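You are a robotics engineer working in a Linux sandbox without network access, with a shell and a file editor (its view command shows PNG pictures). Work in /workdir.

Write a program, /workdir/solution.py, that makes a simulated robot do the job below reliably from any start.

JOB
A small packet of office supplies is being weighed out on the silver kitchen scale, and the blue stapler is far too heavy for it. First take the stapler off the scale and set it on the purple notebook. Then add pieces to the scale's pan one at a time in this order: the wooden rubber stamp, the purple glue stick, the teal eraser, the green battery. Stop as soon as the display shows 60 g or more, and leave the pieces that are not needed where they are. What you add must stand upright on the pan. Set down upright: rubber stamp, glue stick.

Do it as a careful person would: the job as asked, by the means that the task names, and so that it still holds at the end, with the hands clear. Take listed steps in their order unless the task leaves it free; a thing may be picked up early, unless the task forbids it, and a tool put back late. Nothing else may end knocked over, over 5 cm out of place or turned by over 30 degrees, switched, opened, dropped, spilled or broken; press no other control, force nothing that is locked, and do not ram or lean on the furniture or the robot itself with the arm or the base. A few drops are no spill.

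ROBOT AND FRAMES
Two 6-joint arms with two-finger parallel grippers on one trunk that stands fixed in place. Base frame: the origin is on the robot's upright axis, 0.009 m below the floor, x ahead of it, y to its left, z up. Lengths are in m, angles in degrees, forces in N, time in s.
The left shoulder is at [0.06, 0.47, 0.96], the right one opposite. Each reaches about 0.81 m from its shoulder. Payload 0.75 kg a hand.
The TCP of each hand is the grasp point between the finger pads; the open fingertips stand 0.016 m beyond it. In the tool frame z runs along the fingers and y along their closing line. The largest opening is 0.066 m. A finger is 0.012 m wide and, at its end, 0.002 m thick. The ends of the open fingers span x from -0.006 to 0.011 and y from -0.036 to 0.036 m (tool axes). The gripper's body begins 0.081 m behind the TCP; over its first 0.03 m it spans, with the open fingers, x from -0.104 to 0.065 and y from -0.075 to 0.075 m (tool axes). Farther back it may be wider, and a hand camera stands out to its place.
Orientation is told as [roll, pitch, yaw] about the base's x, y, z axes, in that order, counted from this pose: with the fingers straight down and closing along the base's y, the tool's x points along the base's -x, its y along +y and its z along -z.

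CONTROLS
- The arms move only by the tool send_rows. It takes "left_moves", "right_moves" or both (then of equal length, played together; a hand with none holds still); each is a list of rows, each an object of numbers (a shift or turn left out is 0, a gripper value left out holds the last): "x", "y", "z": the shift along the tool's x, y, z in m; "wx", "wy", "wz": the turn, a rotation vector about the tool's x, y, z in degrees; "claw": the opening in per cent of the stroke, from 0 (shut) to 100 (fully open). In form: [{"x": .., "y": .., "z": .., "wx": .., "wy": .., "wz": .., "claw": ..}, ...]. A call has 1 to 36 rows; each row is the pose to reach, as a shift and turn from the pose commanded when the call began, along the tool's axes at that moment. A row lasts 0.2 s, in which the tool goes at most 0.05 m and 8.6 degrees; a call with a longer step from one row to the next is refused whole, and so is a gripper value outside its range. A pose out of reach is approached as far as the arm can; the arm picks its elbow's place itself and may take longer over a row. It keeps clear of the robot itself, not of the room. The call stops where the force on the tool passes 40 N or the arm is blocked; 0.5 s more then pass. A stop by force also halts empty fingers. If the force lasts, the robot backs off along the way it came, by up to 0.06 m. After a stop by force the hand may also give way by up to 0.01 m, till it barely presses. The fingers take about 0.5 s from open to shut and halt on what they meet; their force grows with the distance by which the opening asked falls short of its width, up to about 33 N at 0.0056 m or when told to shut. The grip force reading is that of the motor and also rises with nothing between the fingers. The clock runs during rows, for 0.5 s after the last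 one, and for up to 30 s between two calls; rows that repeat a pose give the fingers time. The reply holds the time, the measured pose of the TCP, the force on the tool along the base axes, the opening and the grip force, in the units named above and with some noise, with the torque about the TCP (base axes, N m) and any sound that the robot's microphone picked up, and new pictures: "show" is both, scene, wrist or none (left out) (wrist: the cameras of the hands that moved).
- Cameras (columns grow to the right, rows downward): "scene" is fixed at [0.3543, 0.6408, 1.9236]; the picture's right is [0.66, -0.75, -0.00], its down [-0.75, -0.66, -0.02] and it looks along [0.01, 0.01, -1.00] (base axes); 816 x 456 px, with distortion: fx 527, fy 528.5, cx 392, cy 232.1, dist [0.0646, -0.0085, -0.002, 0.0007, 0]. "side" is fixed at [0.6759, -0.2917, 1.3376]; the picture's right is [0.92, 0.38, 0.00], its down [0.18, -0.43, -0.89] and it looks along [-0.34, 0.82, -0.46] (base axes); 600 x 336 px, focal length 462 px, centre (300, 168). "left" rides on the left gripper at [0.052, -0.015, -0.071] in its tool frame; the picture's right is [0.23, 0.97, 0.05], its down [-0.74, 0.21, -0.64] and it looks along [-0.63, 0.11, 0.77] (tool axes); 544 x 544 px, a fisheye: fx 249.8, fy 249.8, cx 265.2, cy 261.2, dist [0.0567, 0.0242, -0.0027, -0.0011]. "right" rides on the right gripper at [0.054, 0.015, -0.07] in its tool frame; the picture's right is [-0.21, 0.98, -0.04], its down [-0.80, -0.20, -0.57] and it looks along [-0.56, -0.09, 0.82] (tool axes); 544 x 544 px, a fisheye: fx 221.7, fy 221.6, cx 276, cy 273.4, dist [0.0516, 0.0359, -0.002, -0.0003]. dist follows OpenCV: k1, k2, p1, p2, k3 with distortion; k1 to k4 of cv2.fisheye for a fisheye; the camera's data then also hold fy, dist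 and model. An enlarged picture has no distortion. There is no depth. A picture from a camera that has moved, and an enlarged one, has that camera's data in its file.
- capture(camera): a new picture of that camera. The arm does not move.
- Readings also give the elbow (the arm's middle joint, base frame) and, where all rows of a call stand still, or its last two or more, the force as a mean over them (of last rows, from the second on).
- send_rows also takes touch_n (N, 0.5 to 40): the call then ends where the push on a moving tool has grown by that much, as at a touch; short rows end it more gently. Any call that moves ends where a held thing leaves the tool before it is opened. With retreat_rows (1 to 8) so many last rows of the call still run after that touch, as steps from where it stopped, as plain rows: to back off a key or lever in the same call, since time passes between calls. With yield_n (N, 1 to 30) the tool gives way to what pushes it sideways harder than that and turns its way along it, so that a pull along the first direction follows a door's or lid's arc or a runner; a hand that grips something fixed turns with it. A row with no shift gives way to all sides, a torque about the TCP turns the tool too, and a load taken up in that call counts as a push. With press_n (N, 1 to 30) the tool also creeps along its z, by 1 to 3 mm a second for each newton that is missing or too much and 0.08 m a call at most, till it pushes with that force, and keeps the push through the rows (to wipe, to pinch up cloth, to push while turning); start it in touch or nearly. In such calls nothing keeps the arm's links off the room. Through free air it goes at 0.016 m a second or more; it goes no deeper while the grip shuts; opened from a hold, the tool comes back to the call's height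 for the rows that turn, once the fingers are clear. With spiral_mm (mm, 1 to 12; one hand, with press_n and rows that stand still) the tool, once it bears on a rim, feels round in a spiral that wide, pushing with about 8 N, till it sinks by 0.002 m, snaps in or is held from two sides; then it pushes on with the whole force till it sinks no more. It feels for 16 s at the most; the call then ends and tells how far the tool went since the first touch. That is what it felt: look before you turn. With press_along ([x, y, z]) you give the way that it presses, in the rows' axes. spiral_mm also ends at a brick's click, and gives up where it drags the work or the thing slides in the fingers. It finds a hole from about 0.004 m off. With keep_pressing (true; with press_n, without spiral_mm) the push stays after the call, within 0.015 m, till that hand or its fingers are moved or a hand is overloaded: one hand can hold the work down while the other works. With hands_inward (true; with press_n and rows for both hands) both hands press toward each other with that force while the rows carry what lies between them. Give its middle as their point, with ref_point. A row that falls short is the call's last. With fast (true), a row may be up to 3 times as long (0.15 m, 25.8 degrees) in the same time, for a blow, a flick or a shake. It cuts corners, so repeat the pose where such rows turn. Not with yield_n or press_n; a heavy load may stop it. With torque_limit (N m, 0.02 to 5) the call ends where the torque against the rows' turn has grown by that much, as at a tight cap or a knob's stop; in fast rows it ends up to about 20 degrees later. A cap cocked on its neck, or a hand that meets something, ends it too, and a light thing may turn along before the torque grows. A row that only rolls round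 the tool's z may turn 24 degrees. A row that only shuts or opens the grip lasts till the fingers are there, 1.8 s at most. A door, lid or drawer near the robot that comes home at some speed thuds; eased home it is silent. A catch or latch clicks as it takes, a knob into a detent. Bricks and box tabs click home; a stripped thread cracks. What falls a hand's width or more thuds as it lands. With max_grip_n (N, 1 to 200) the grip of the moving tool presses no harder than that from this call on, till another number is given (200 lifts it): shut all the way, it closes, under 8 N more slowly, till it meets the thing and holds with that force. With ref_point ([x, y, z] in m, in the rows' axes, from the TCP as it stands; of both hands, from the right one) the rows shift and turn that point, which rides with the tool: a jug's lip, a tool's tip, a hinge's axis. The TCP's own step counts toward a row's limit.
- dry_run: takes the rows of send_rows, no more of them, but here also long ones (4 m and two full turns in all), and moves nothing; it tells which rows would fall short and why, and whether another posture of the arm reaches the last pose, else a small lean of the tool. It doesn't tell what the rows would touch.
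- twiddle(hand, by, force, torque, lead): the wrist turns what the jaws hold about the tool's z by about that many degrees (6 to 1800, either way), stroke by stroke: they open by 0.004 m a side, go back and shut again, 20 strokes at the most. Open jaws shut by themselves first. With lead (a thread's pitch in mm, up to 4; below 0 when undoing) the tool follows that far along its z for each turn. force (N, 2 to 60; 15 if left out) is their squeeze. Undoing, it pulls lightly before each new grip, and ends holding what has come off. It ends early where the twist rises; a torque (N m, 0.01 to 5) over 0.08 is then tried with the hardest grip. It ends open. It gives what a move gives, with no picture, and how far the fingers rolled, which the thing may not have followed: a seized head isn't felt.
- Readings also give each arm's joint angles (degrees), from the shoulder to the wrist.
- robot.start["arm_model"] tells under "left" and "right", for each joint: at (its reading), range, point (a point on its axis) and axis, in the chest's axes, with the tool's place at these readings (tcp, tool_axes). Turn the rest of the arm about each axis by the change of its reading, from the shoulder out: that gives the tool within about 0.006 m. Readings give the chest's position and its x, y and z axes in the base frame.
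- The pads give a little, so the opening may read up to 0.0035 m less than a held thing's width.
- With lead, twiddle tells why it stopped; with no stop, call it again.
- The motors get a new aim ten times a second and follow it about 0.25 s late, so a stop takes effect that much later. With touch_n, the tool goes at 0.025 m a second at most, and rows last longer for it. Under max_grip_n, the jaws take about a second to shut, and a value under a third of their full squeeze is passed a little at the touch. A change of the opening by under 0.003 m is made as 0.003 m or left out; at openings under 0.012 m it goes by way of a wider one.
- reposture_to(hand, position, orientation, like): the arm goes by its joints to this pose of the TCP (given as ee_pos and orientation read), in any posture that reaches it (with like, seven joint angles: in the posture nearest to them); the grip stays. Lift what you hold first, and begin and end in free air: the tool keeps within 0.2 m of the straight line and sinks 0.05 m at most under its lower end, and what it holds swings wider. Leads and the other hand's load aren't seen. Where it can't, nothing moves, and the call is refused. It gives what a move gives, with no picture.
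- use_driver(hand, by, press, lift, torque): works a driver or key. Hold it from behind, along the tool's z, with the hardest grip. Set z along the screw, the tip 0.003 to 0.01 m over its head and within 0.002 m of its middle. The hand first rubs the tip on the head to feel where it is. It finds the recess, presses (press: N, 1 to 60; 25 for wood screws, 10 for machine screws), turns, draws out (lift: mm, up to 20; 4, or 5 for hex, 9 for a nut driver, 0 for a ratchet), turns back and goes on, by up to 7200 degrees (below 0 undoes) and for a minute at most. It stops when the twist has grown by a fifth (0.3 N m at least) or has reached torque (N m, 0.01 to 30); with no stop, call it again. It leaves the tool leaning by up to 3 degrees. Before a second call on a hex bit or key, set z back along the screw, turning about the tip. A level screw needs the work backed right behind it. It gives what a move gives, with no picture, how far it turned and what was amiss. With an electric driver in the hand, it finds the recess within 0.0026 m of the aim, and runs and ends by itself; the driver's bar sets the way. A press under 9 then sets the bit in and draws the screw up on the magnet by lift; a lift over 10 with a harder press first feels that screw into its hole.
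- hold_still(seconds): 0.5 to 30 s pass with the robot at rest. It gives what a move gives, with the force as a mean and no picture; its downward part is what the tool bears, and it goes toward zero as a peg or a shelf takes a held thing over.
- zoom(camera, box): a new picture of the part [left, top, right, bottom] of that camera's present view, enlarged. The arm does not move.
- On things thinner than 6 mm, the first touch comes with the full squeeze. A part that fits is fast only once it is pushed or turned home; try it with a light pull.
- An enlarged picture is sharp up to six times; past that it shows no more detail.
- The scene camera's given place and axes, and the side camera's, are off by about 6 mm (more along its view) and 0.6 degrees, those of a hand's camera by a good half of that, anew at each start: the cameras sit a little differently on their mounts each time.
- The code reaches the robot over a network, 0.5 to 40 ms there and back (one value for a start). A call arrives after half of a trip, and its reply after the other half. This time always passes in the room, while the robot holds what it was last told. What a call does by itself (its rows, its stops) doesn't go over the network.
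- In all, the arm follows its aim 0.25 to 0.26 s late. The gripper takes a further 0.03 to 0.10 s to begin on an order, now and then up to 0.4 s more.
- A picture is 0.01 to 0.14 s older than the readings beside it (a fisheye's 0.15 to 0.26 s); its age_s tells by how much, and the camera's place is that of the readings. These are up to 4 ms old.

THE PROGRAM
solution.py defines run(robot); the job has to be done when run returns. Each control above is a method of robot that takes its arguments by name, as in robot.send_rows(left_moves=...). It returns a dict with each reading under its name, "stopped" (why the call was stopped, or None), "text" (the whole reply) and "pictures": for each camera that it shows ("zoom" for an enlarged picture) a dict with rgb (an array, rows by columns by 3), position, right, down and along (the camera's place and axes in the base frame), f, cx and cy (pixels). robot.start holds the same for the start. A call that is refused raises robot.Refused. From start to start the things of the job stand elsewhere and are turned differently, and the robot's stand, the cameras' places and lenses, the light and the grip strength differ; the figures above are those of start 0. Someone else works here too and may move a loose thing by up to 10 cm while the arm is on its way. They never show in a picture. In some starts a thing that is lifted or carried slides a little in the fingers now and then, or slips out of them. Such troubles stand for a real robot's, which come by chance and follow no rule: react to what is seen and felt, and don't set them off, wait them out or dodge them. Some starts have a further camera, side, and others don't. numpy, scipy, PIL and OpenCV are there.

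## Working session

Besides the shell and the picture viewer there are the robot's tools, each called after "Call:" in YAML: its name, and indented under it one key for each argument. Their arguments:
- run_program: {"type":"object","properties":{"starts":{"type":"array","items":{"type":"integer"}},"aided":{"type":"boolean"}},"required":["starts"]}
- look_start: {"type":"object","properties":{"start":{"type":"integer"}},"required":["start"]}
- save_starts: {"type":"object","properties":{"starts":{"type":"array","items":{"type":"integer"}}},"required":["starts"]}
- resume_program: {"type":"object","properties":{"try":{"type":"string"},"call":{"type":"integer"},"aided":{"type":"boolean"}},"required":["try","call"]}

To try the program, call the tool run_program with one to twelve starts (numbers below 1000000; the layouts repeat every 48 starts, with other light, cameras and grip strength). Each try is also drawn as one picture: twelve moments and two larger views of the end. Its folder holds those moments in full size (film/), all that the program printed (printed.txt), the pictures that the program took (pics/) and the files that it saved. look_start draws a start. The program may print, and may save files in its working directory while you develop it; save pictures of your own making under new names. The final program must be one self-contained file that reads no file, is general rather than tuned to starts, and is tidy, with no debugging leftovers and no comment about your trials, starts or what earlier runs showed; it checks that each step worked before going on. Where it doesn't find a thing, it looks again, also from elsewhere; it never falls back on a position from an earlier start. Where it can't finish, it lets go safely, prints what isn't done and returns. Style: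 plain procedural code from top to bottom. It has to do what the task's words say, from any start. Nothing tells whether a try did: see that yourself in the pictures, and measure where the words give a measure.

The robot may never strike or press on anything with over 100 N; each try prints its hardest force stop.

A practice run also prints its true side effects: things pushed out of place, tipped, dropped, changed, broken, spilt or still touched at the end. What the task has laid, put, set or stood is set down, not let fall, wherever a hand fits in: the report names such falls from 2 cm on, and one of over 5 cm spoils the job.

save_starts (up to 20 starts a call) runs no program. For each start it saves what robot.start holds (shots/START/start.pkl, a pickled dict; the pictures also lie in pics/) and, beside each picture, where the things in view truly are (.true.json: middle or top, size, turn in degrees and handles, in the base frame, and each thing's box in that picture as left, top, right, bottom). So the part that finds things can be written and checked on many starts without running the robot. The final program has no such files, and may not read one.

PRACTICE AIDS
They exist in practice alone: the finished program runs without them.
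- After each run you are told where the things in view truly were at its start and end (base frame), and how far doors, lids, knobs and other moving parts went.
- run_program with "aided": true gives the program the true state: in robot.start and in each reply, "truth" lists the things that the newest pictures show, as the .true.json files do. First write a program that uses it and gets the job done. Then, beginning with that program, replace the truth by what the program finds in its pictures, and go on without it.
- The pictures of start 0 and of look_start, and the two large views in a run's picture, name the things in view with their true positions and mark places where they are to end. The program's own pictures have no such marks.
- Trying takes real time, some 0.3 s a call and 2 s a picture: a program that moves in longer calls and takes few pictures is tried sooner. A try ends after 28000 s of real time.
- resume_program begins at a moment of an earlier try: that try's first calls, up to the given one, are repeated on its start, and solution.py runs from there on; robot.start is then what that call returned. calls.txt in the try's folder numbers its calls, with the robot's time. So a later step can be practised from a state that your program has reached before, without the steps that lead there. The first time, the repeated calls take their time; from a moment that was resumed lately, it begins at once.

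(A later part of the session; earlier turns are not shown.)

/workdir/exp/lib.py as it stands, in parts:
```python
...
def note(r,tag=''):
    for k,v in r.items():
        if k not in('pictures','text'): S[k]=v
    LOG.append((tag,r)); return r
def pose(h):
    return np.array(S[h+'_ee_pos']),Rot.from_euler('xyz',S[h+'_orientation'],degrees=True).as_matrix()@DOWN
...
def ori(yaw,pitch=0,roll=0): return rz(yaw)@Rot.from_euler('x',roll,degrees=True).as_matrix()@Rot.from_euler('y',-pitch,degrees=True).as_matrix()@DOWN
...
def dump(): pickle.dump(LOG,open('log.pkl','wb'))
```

View /workdir/tmp/a.png

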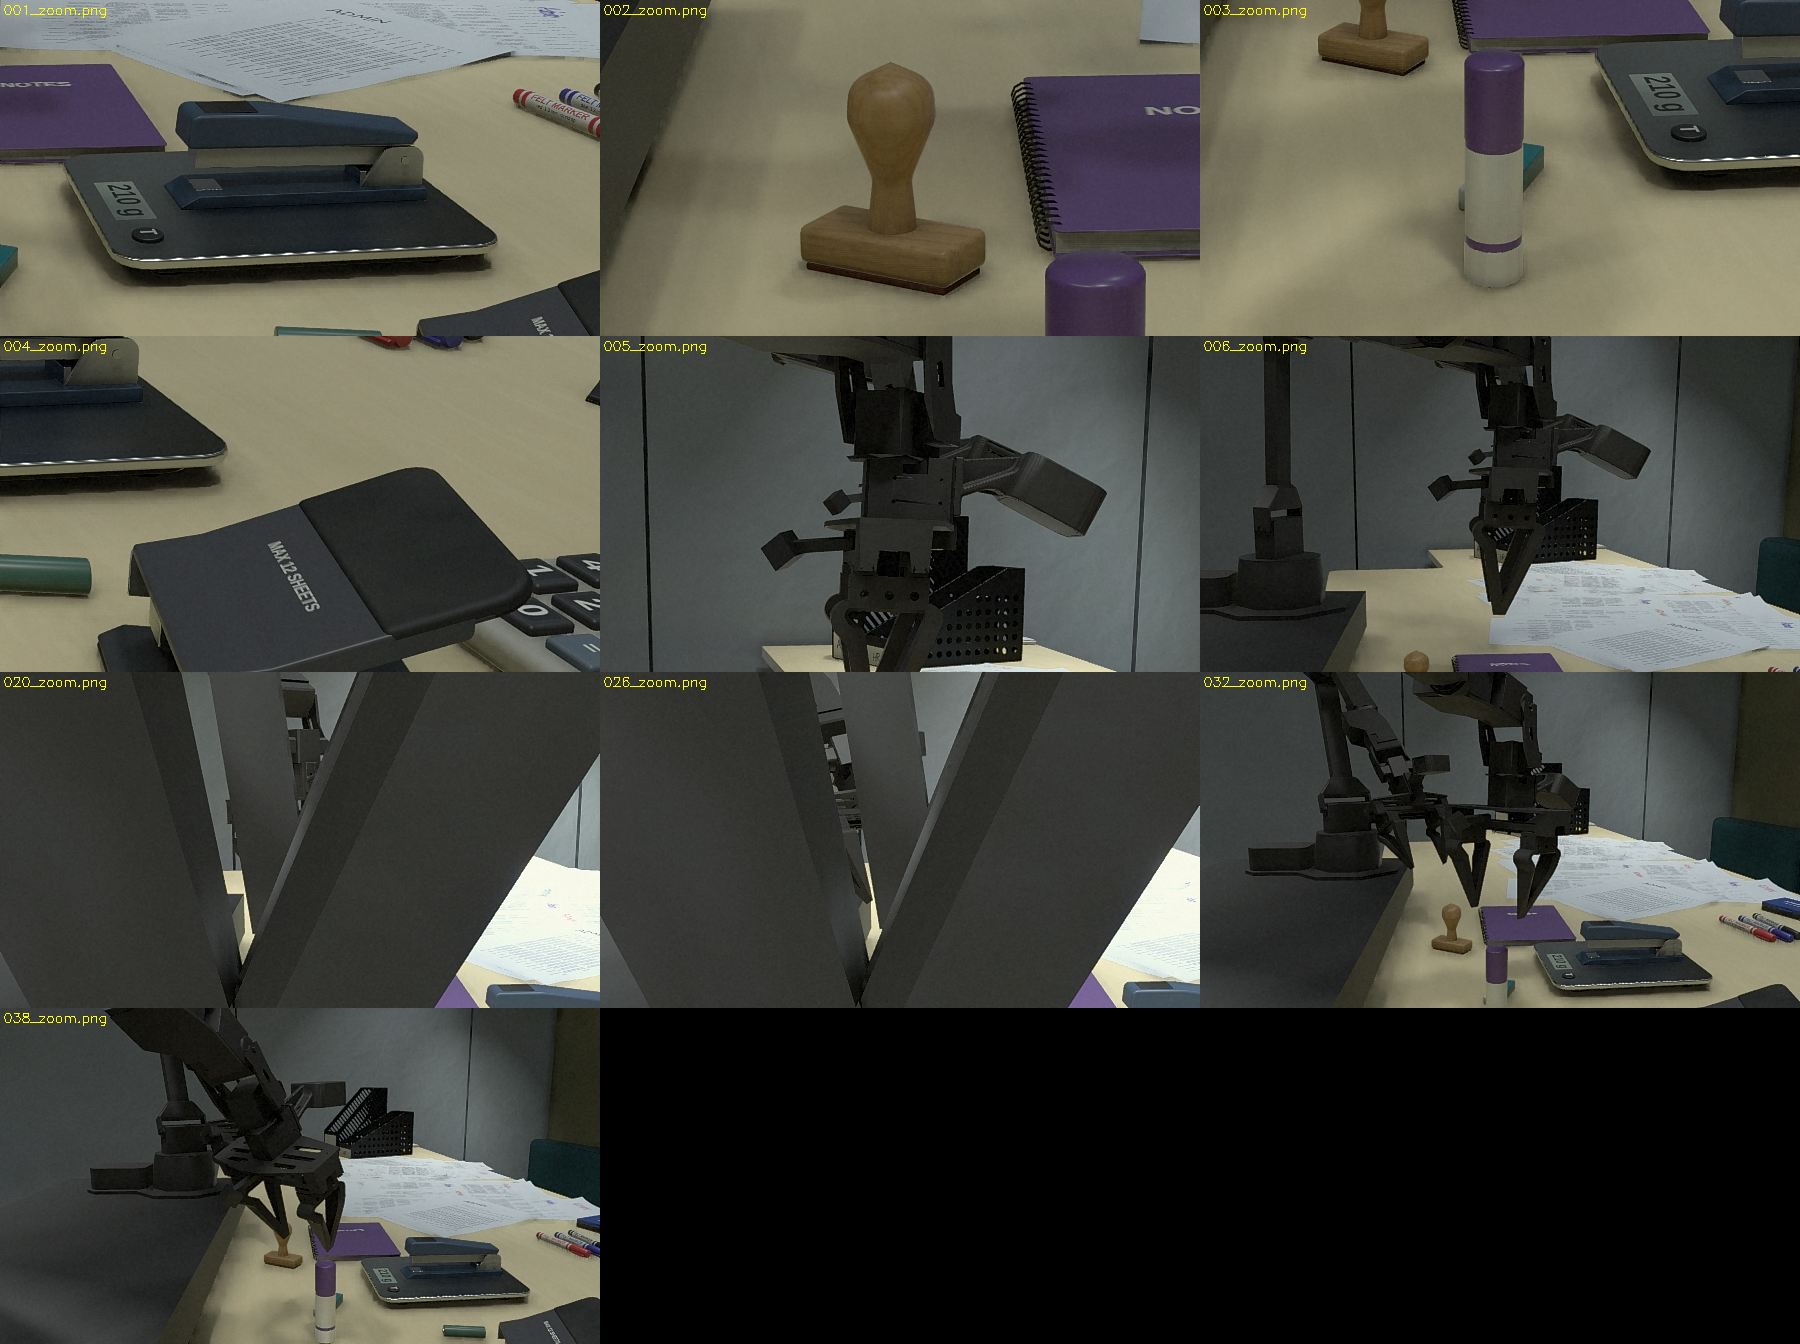

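View /workdir/tmp/b.png

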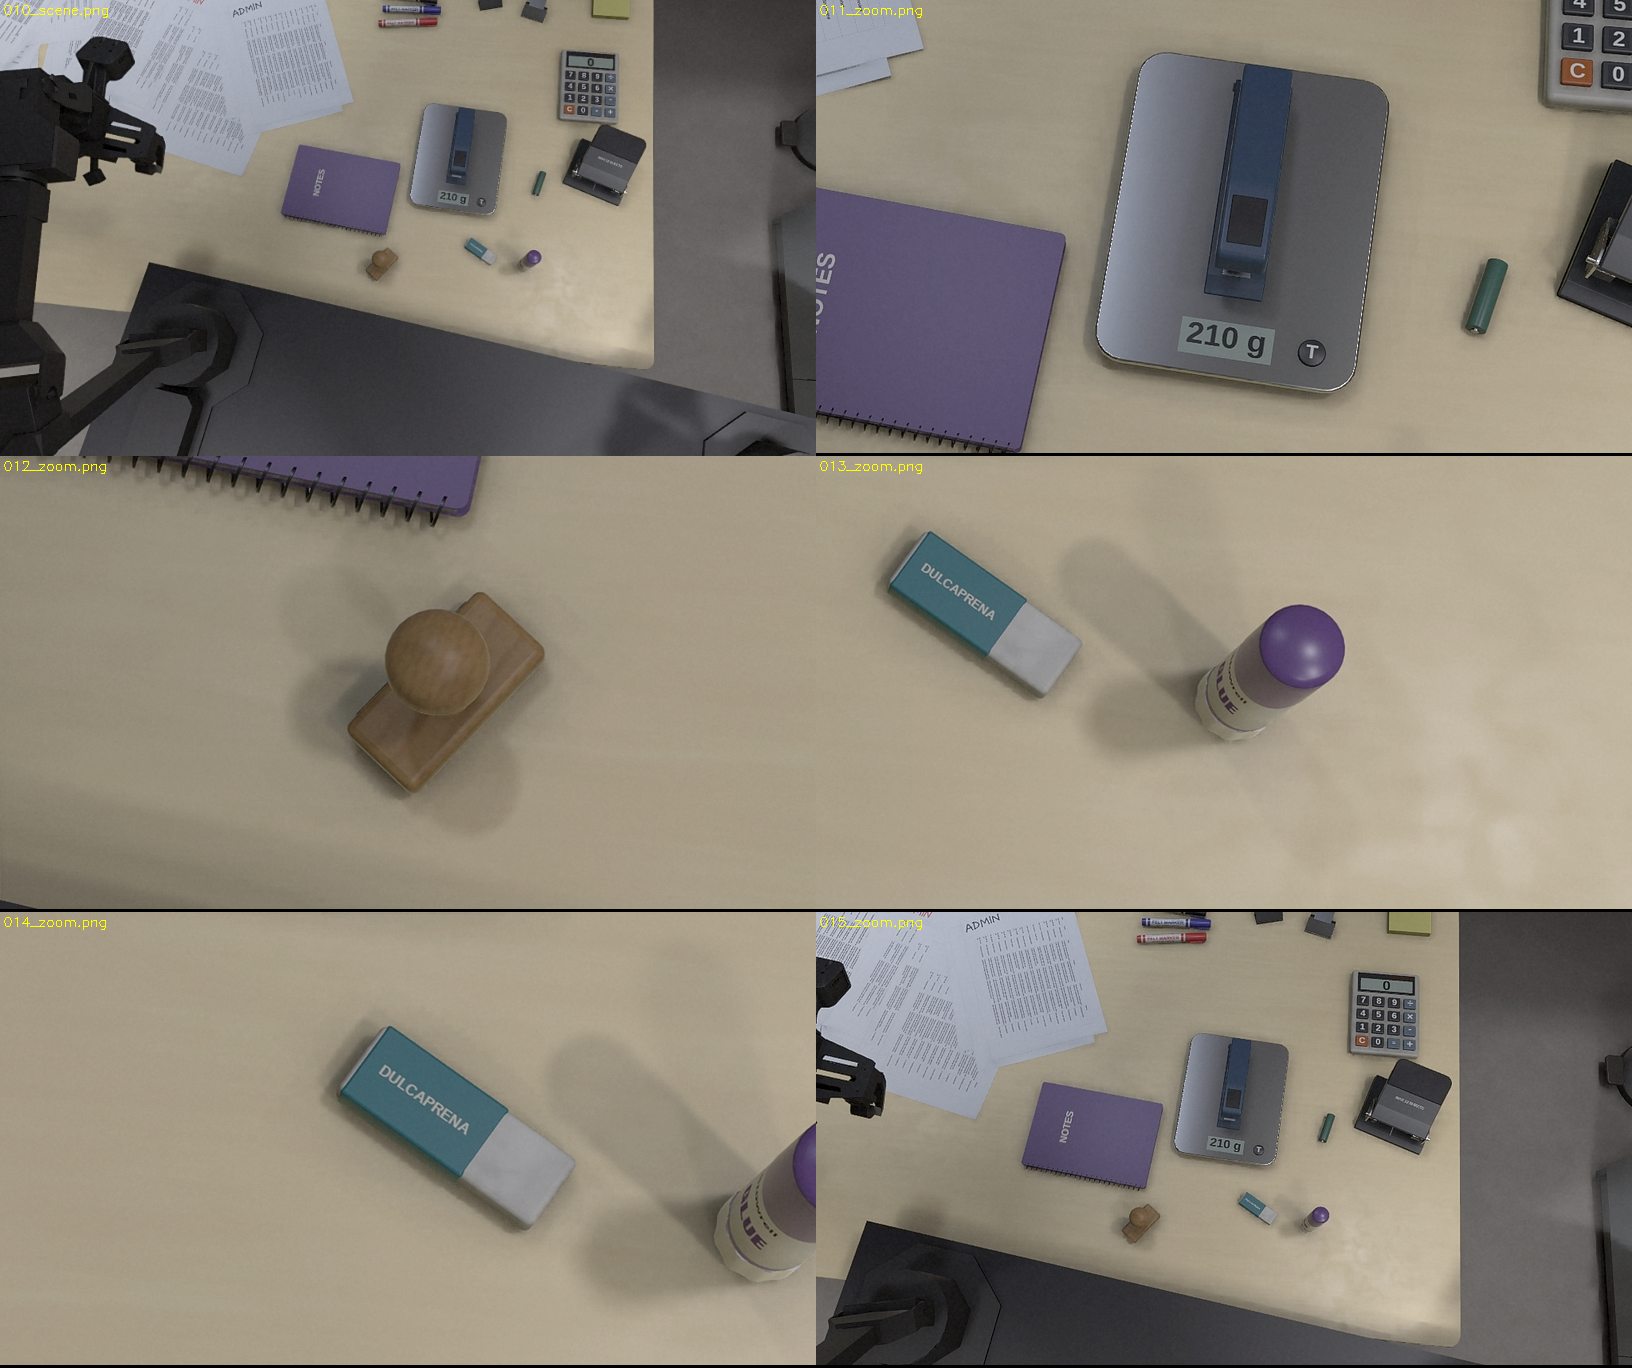

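View /workdir/tmp/c.png

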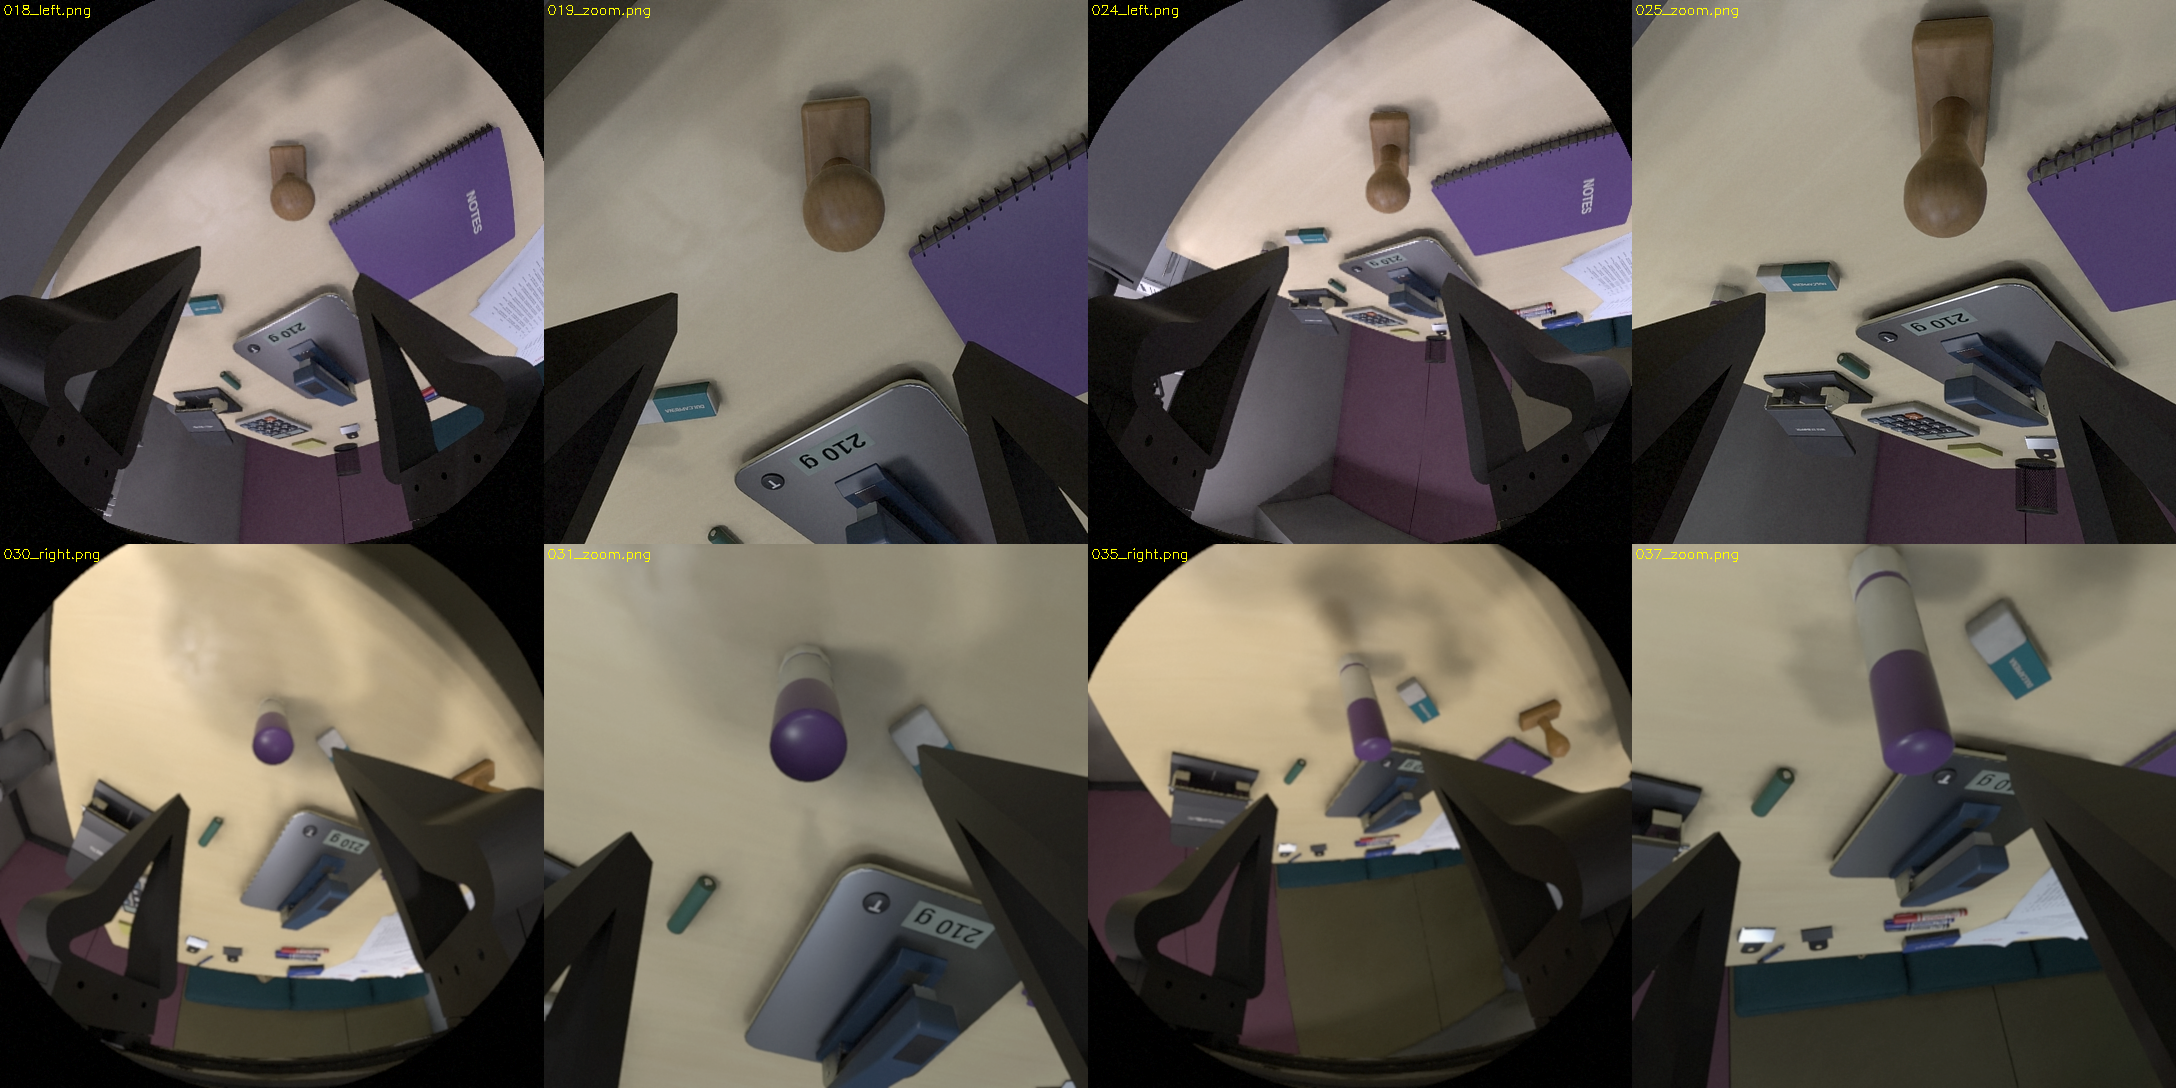

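```bash
cd /workdir; cat > exp/kin.py <<'E'
L1,L2,L3,BEND=0.3059,0.3,0.2,np.radians(11.25)
def shoulder(h): return np.array([.06,.47 if h=='left' else -.47,.96])
def RZ(a): return Rot.from_rotvec([0,0,a]).as_matrix()
def RY(a): return Rot.from_rotvec([0,a,0]).as_matrix()
def ik(h,p,R):
    w=np.array(p)-L3*R[:,2]-shoulder(h); r=np.hypot(w[0],w[1]); d=np.linalg.norm(w)
    if d>L1+L2: return None
    q1=np.arctan2(w[1],w[0]); e=np.arccos((d*d-L1*L1-L2*L2)/(2*L1*L2))
    a=np.arctan2(r,w[2])-np.arctan2(L2*np.sin(e),L1+L2*np.cos(e))
    M=(RZ(q1)@RY(a+e)).T@R
    return np.array([q1,a,e,np.arctan2(M[1,2],M[0,2]),np.arccos(M[2,2]),np.arctan2(M[2,1],-M[2,0])])
def fk(h,q):
    A=RZ(q[0])@RY(q[1]); B=A@RY(q[2]); R=B@RZ(q[3])@RY(q[4])@RZ(q[5])
    return shoulder(h)+L1*A[:,2]+L2*B[:,2]+L3*R[:,2],R
E
cat > exp/e2.py <<'E'
CMD={}
def proj(p,X):
    d=np.array(X)-p['position']; c=np.array([d@p['right'],d@p['down'],d@p['along']])
    return np.array([p['cx']+p['f']*c[0]/c[2],p['cy']+p['f']*c[1]/c[2]]),p['f']/c[2]
def zoomat(robot,cam,X,half,tag):
    if cam not in robot.start['pictures']: return
    p=robot.start['pictures'][cam]; u,s=proj(p,X); H,W=p['rgb'].shape[:2]
    b=[int(max(0,u[0]-half*s)),int(max(0,u[1]-half*s)),int(min(W,u[0]+half*s)),int(min(H,u[1]+half*s))]
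    try: return note(robot.zoom(camera=cam,box=b),tag)
    except robot.Refused as e: print('refused',tag,e)
def cmove(robot,h,p,R,tag='',step=.035,rest=1,claw=None,**kw):
    p0,R0=CMD[h]; d=R0.T@(np.array(p)-p0); w=Rot.from_matrix(R0.T@R).as_rotvec(degrees=True)
    n=int(max(2,np.ceil(np.linalg.norm(d)/step),np.ceil(np.linalg.norm(w)/7)))
    rr=[dict(zip(['x','y','z','wx','wy','wz'],map(float,np.r_[d,w]*min(1,i/n)))) for i in range(1,n+1+rest)]
    if claw is not None:
        for r in rr: r['claw']=claw
    r=robot.send_rows(**{h+'_moves':rr},**kw); CMD[h]=(np.array(p),R); r['cmd']=(h,np.array(p),R); note(r,tag)
    q,Q=pose(h)
    print(tag,h,r['clock'],np.round((q-p)*1000,1),r[h+'_contact_force'],r['stopped'])
    return r
def run(robot):
    note(robot.start,'start'); rng=np.random.default_rng(1)
    for h in('left','right'): CMD[h]=(pose(h)[0],ori(0))
    park={'left':[.2,.72,1.08],'right':[.3,-.55,1.05]}
    T={t['name']:t for t in robot.start['truth']}
    far=T['stapler']['centre'][1]>.25
    park['left']=[.15,.15,1.08] if far else [.25,.65,1.05]
    for h in park: cmove(robot,h,park[h],ori(0),'park')
    r=note(robot.capture(camera='scene'),'scene'); T.update({t['name']:t for t in r['truth']})
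    for n,h in [('kitchen scale',.14),('rubber stamp',.07),('glue stick',.08)]:
        zoomat(robot,'scene',T[n]['centre'],h,'scene '+n)
    zoomat(robot,'side',T['stapler']['centre'],.06,'side stapler')
    st=T['stapler']
    for h in (['left'] if far else ['left','right']):
        for n in ['stapler','notebook','rubber stamp','glue stick']:
            c=np.array(T[n]['centre']); d=c-shoulder(h); az=np.degrees(np.arctan2(d[1],d[0]))
            c[2]=T[n]['foot_top_z'][1]+{'stapler':.06,'notebook':.07}.get(n,.05)
            yaw=st['yaw']+90 if n=='stapler' else az
            ok=[t for t in range(0,50,5) if np.linalg.norm(c-L3*ori(yaw,t)[:,2]-shoulder(h)+[0,0,.04])<.595]
            if not ok: continue
            R=ori(yaw,ok[0])
            cmove(robot,h,np.r_[c[:2],.94],R,'over '+n,show='wrist')
            cmove(robot,h,c,R,'hover '+n,step=.015,show='wrist')
            for k in range(8):
                p=c+rng.normal(size=3)*[.004,.004,.004]+[0,0,.008]
                cmove(robot,h,p,Rot.from_rotvec(rng.normal(size=3)*.015).as_matrix()@R,'jig '+n,**({'show':'wrist'} if k in(6,7) else {}))
            if n=='stapler': zoomat(robot,'side',c-R[:,2]*.07,.13,'side hand')
            cmove(robot,h,np.r_[c[:2],.94],R,'up')
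        cmove(robot,h,park[h],ori(0),'park')
    dump()
E
cat exp/lib.py exp/kin.py exp/e2.py > solution.py
```

```text
(no output)
```

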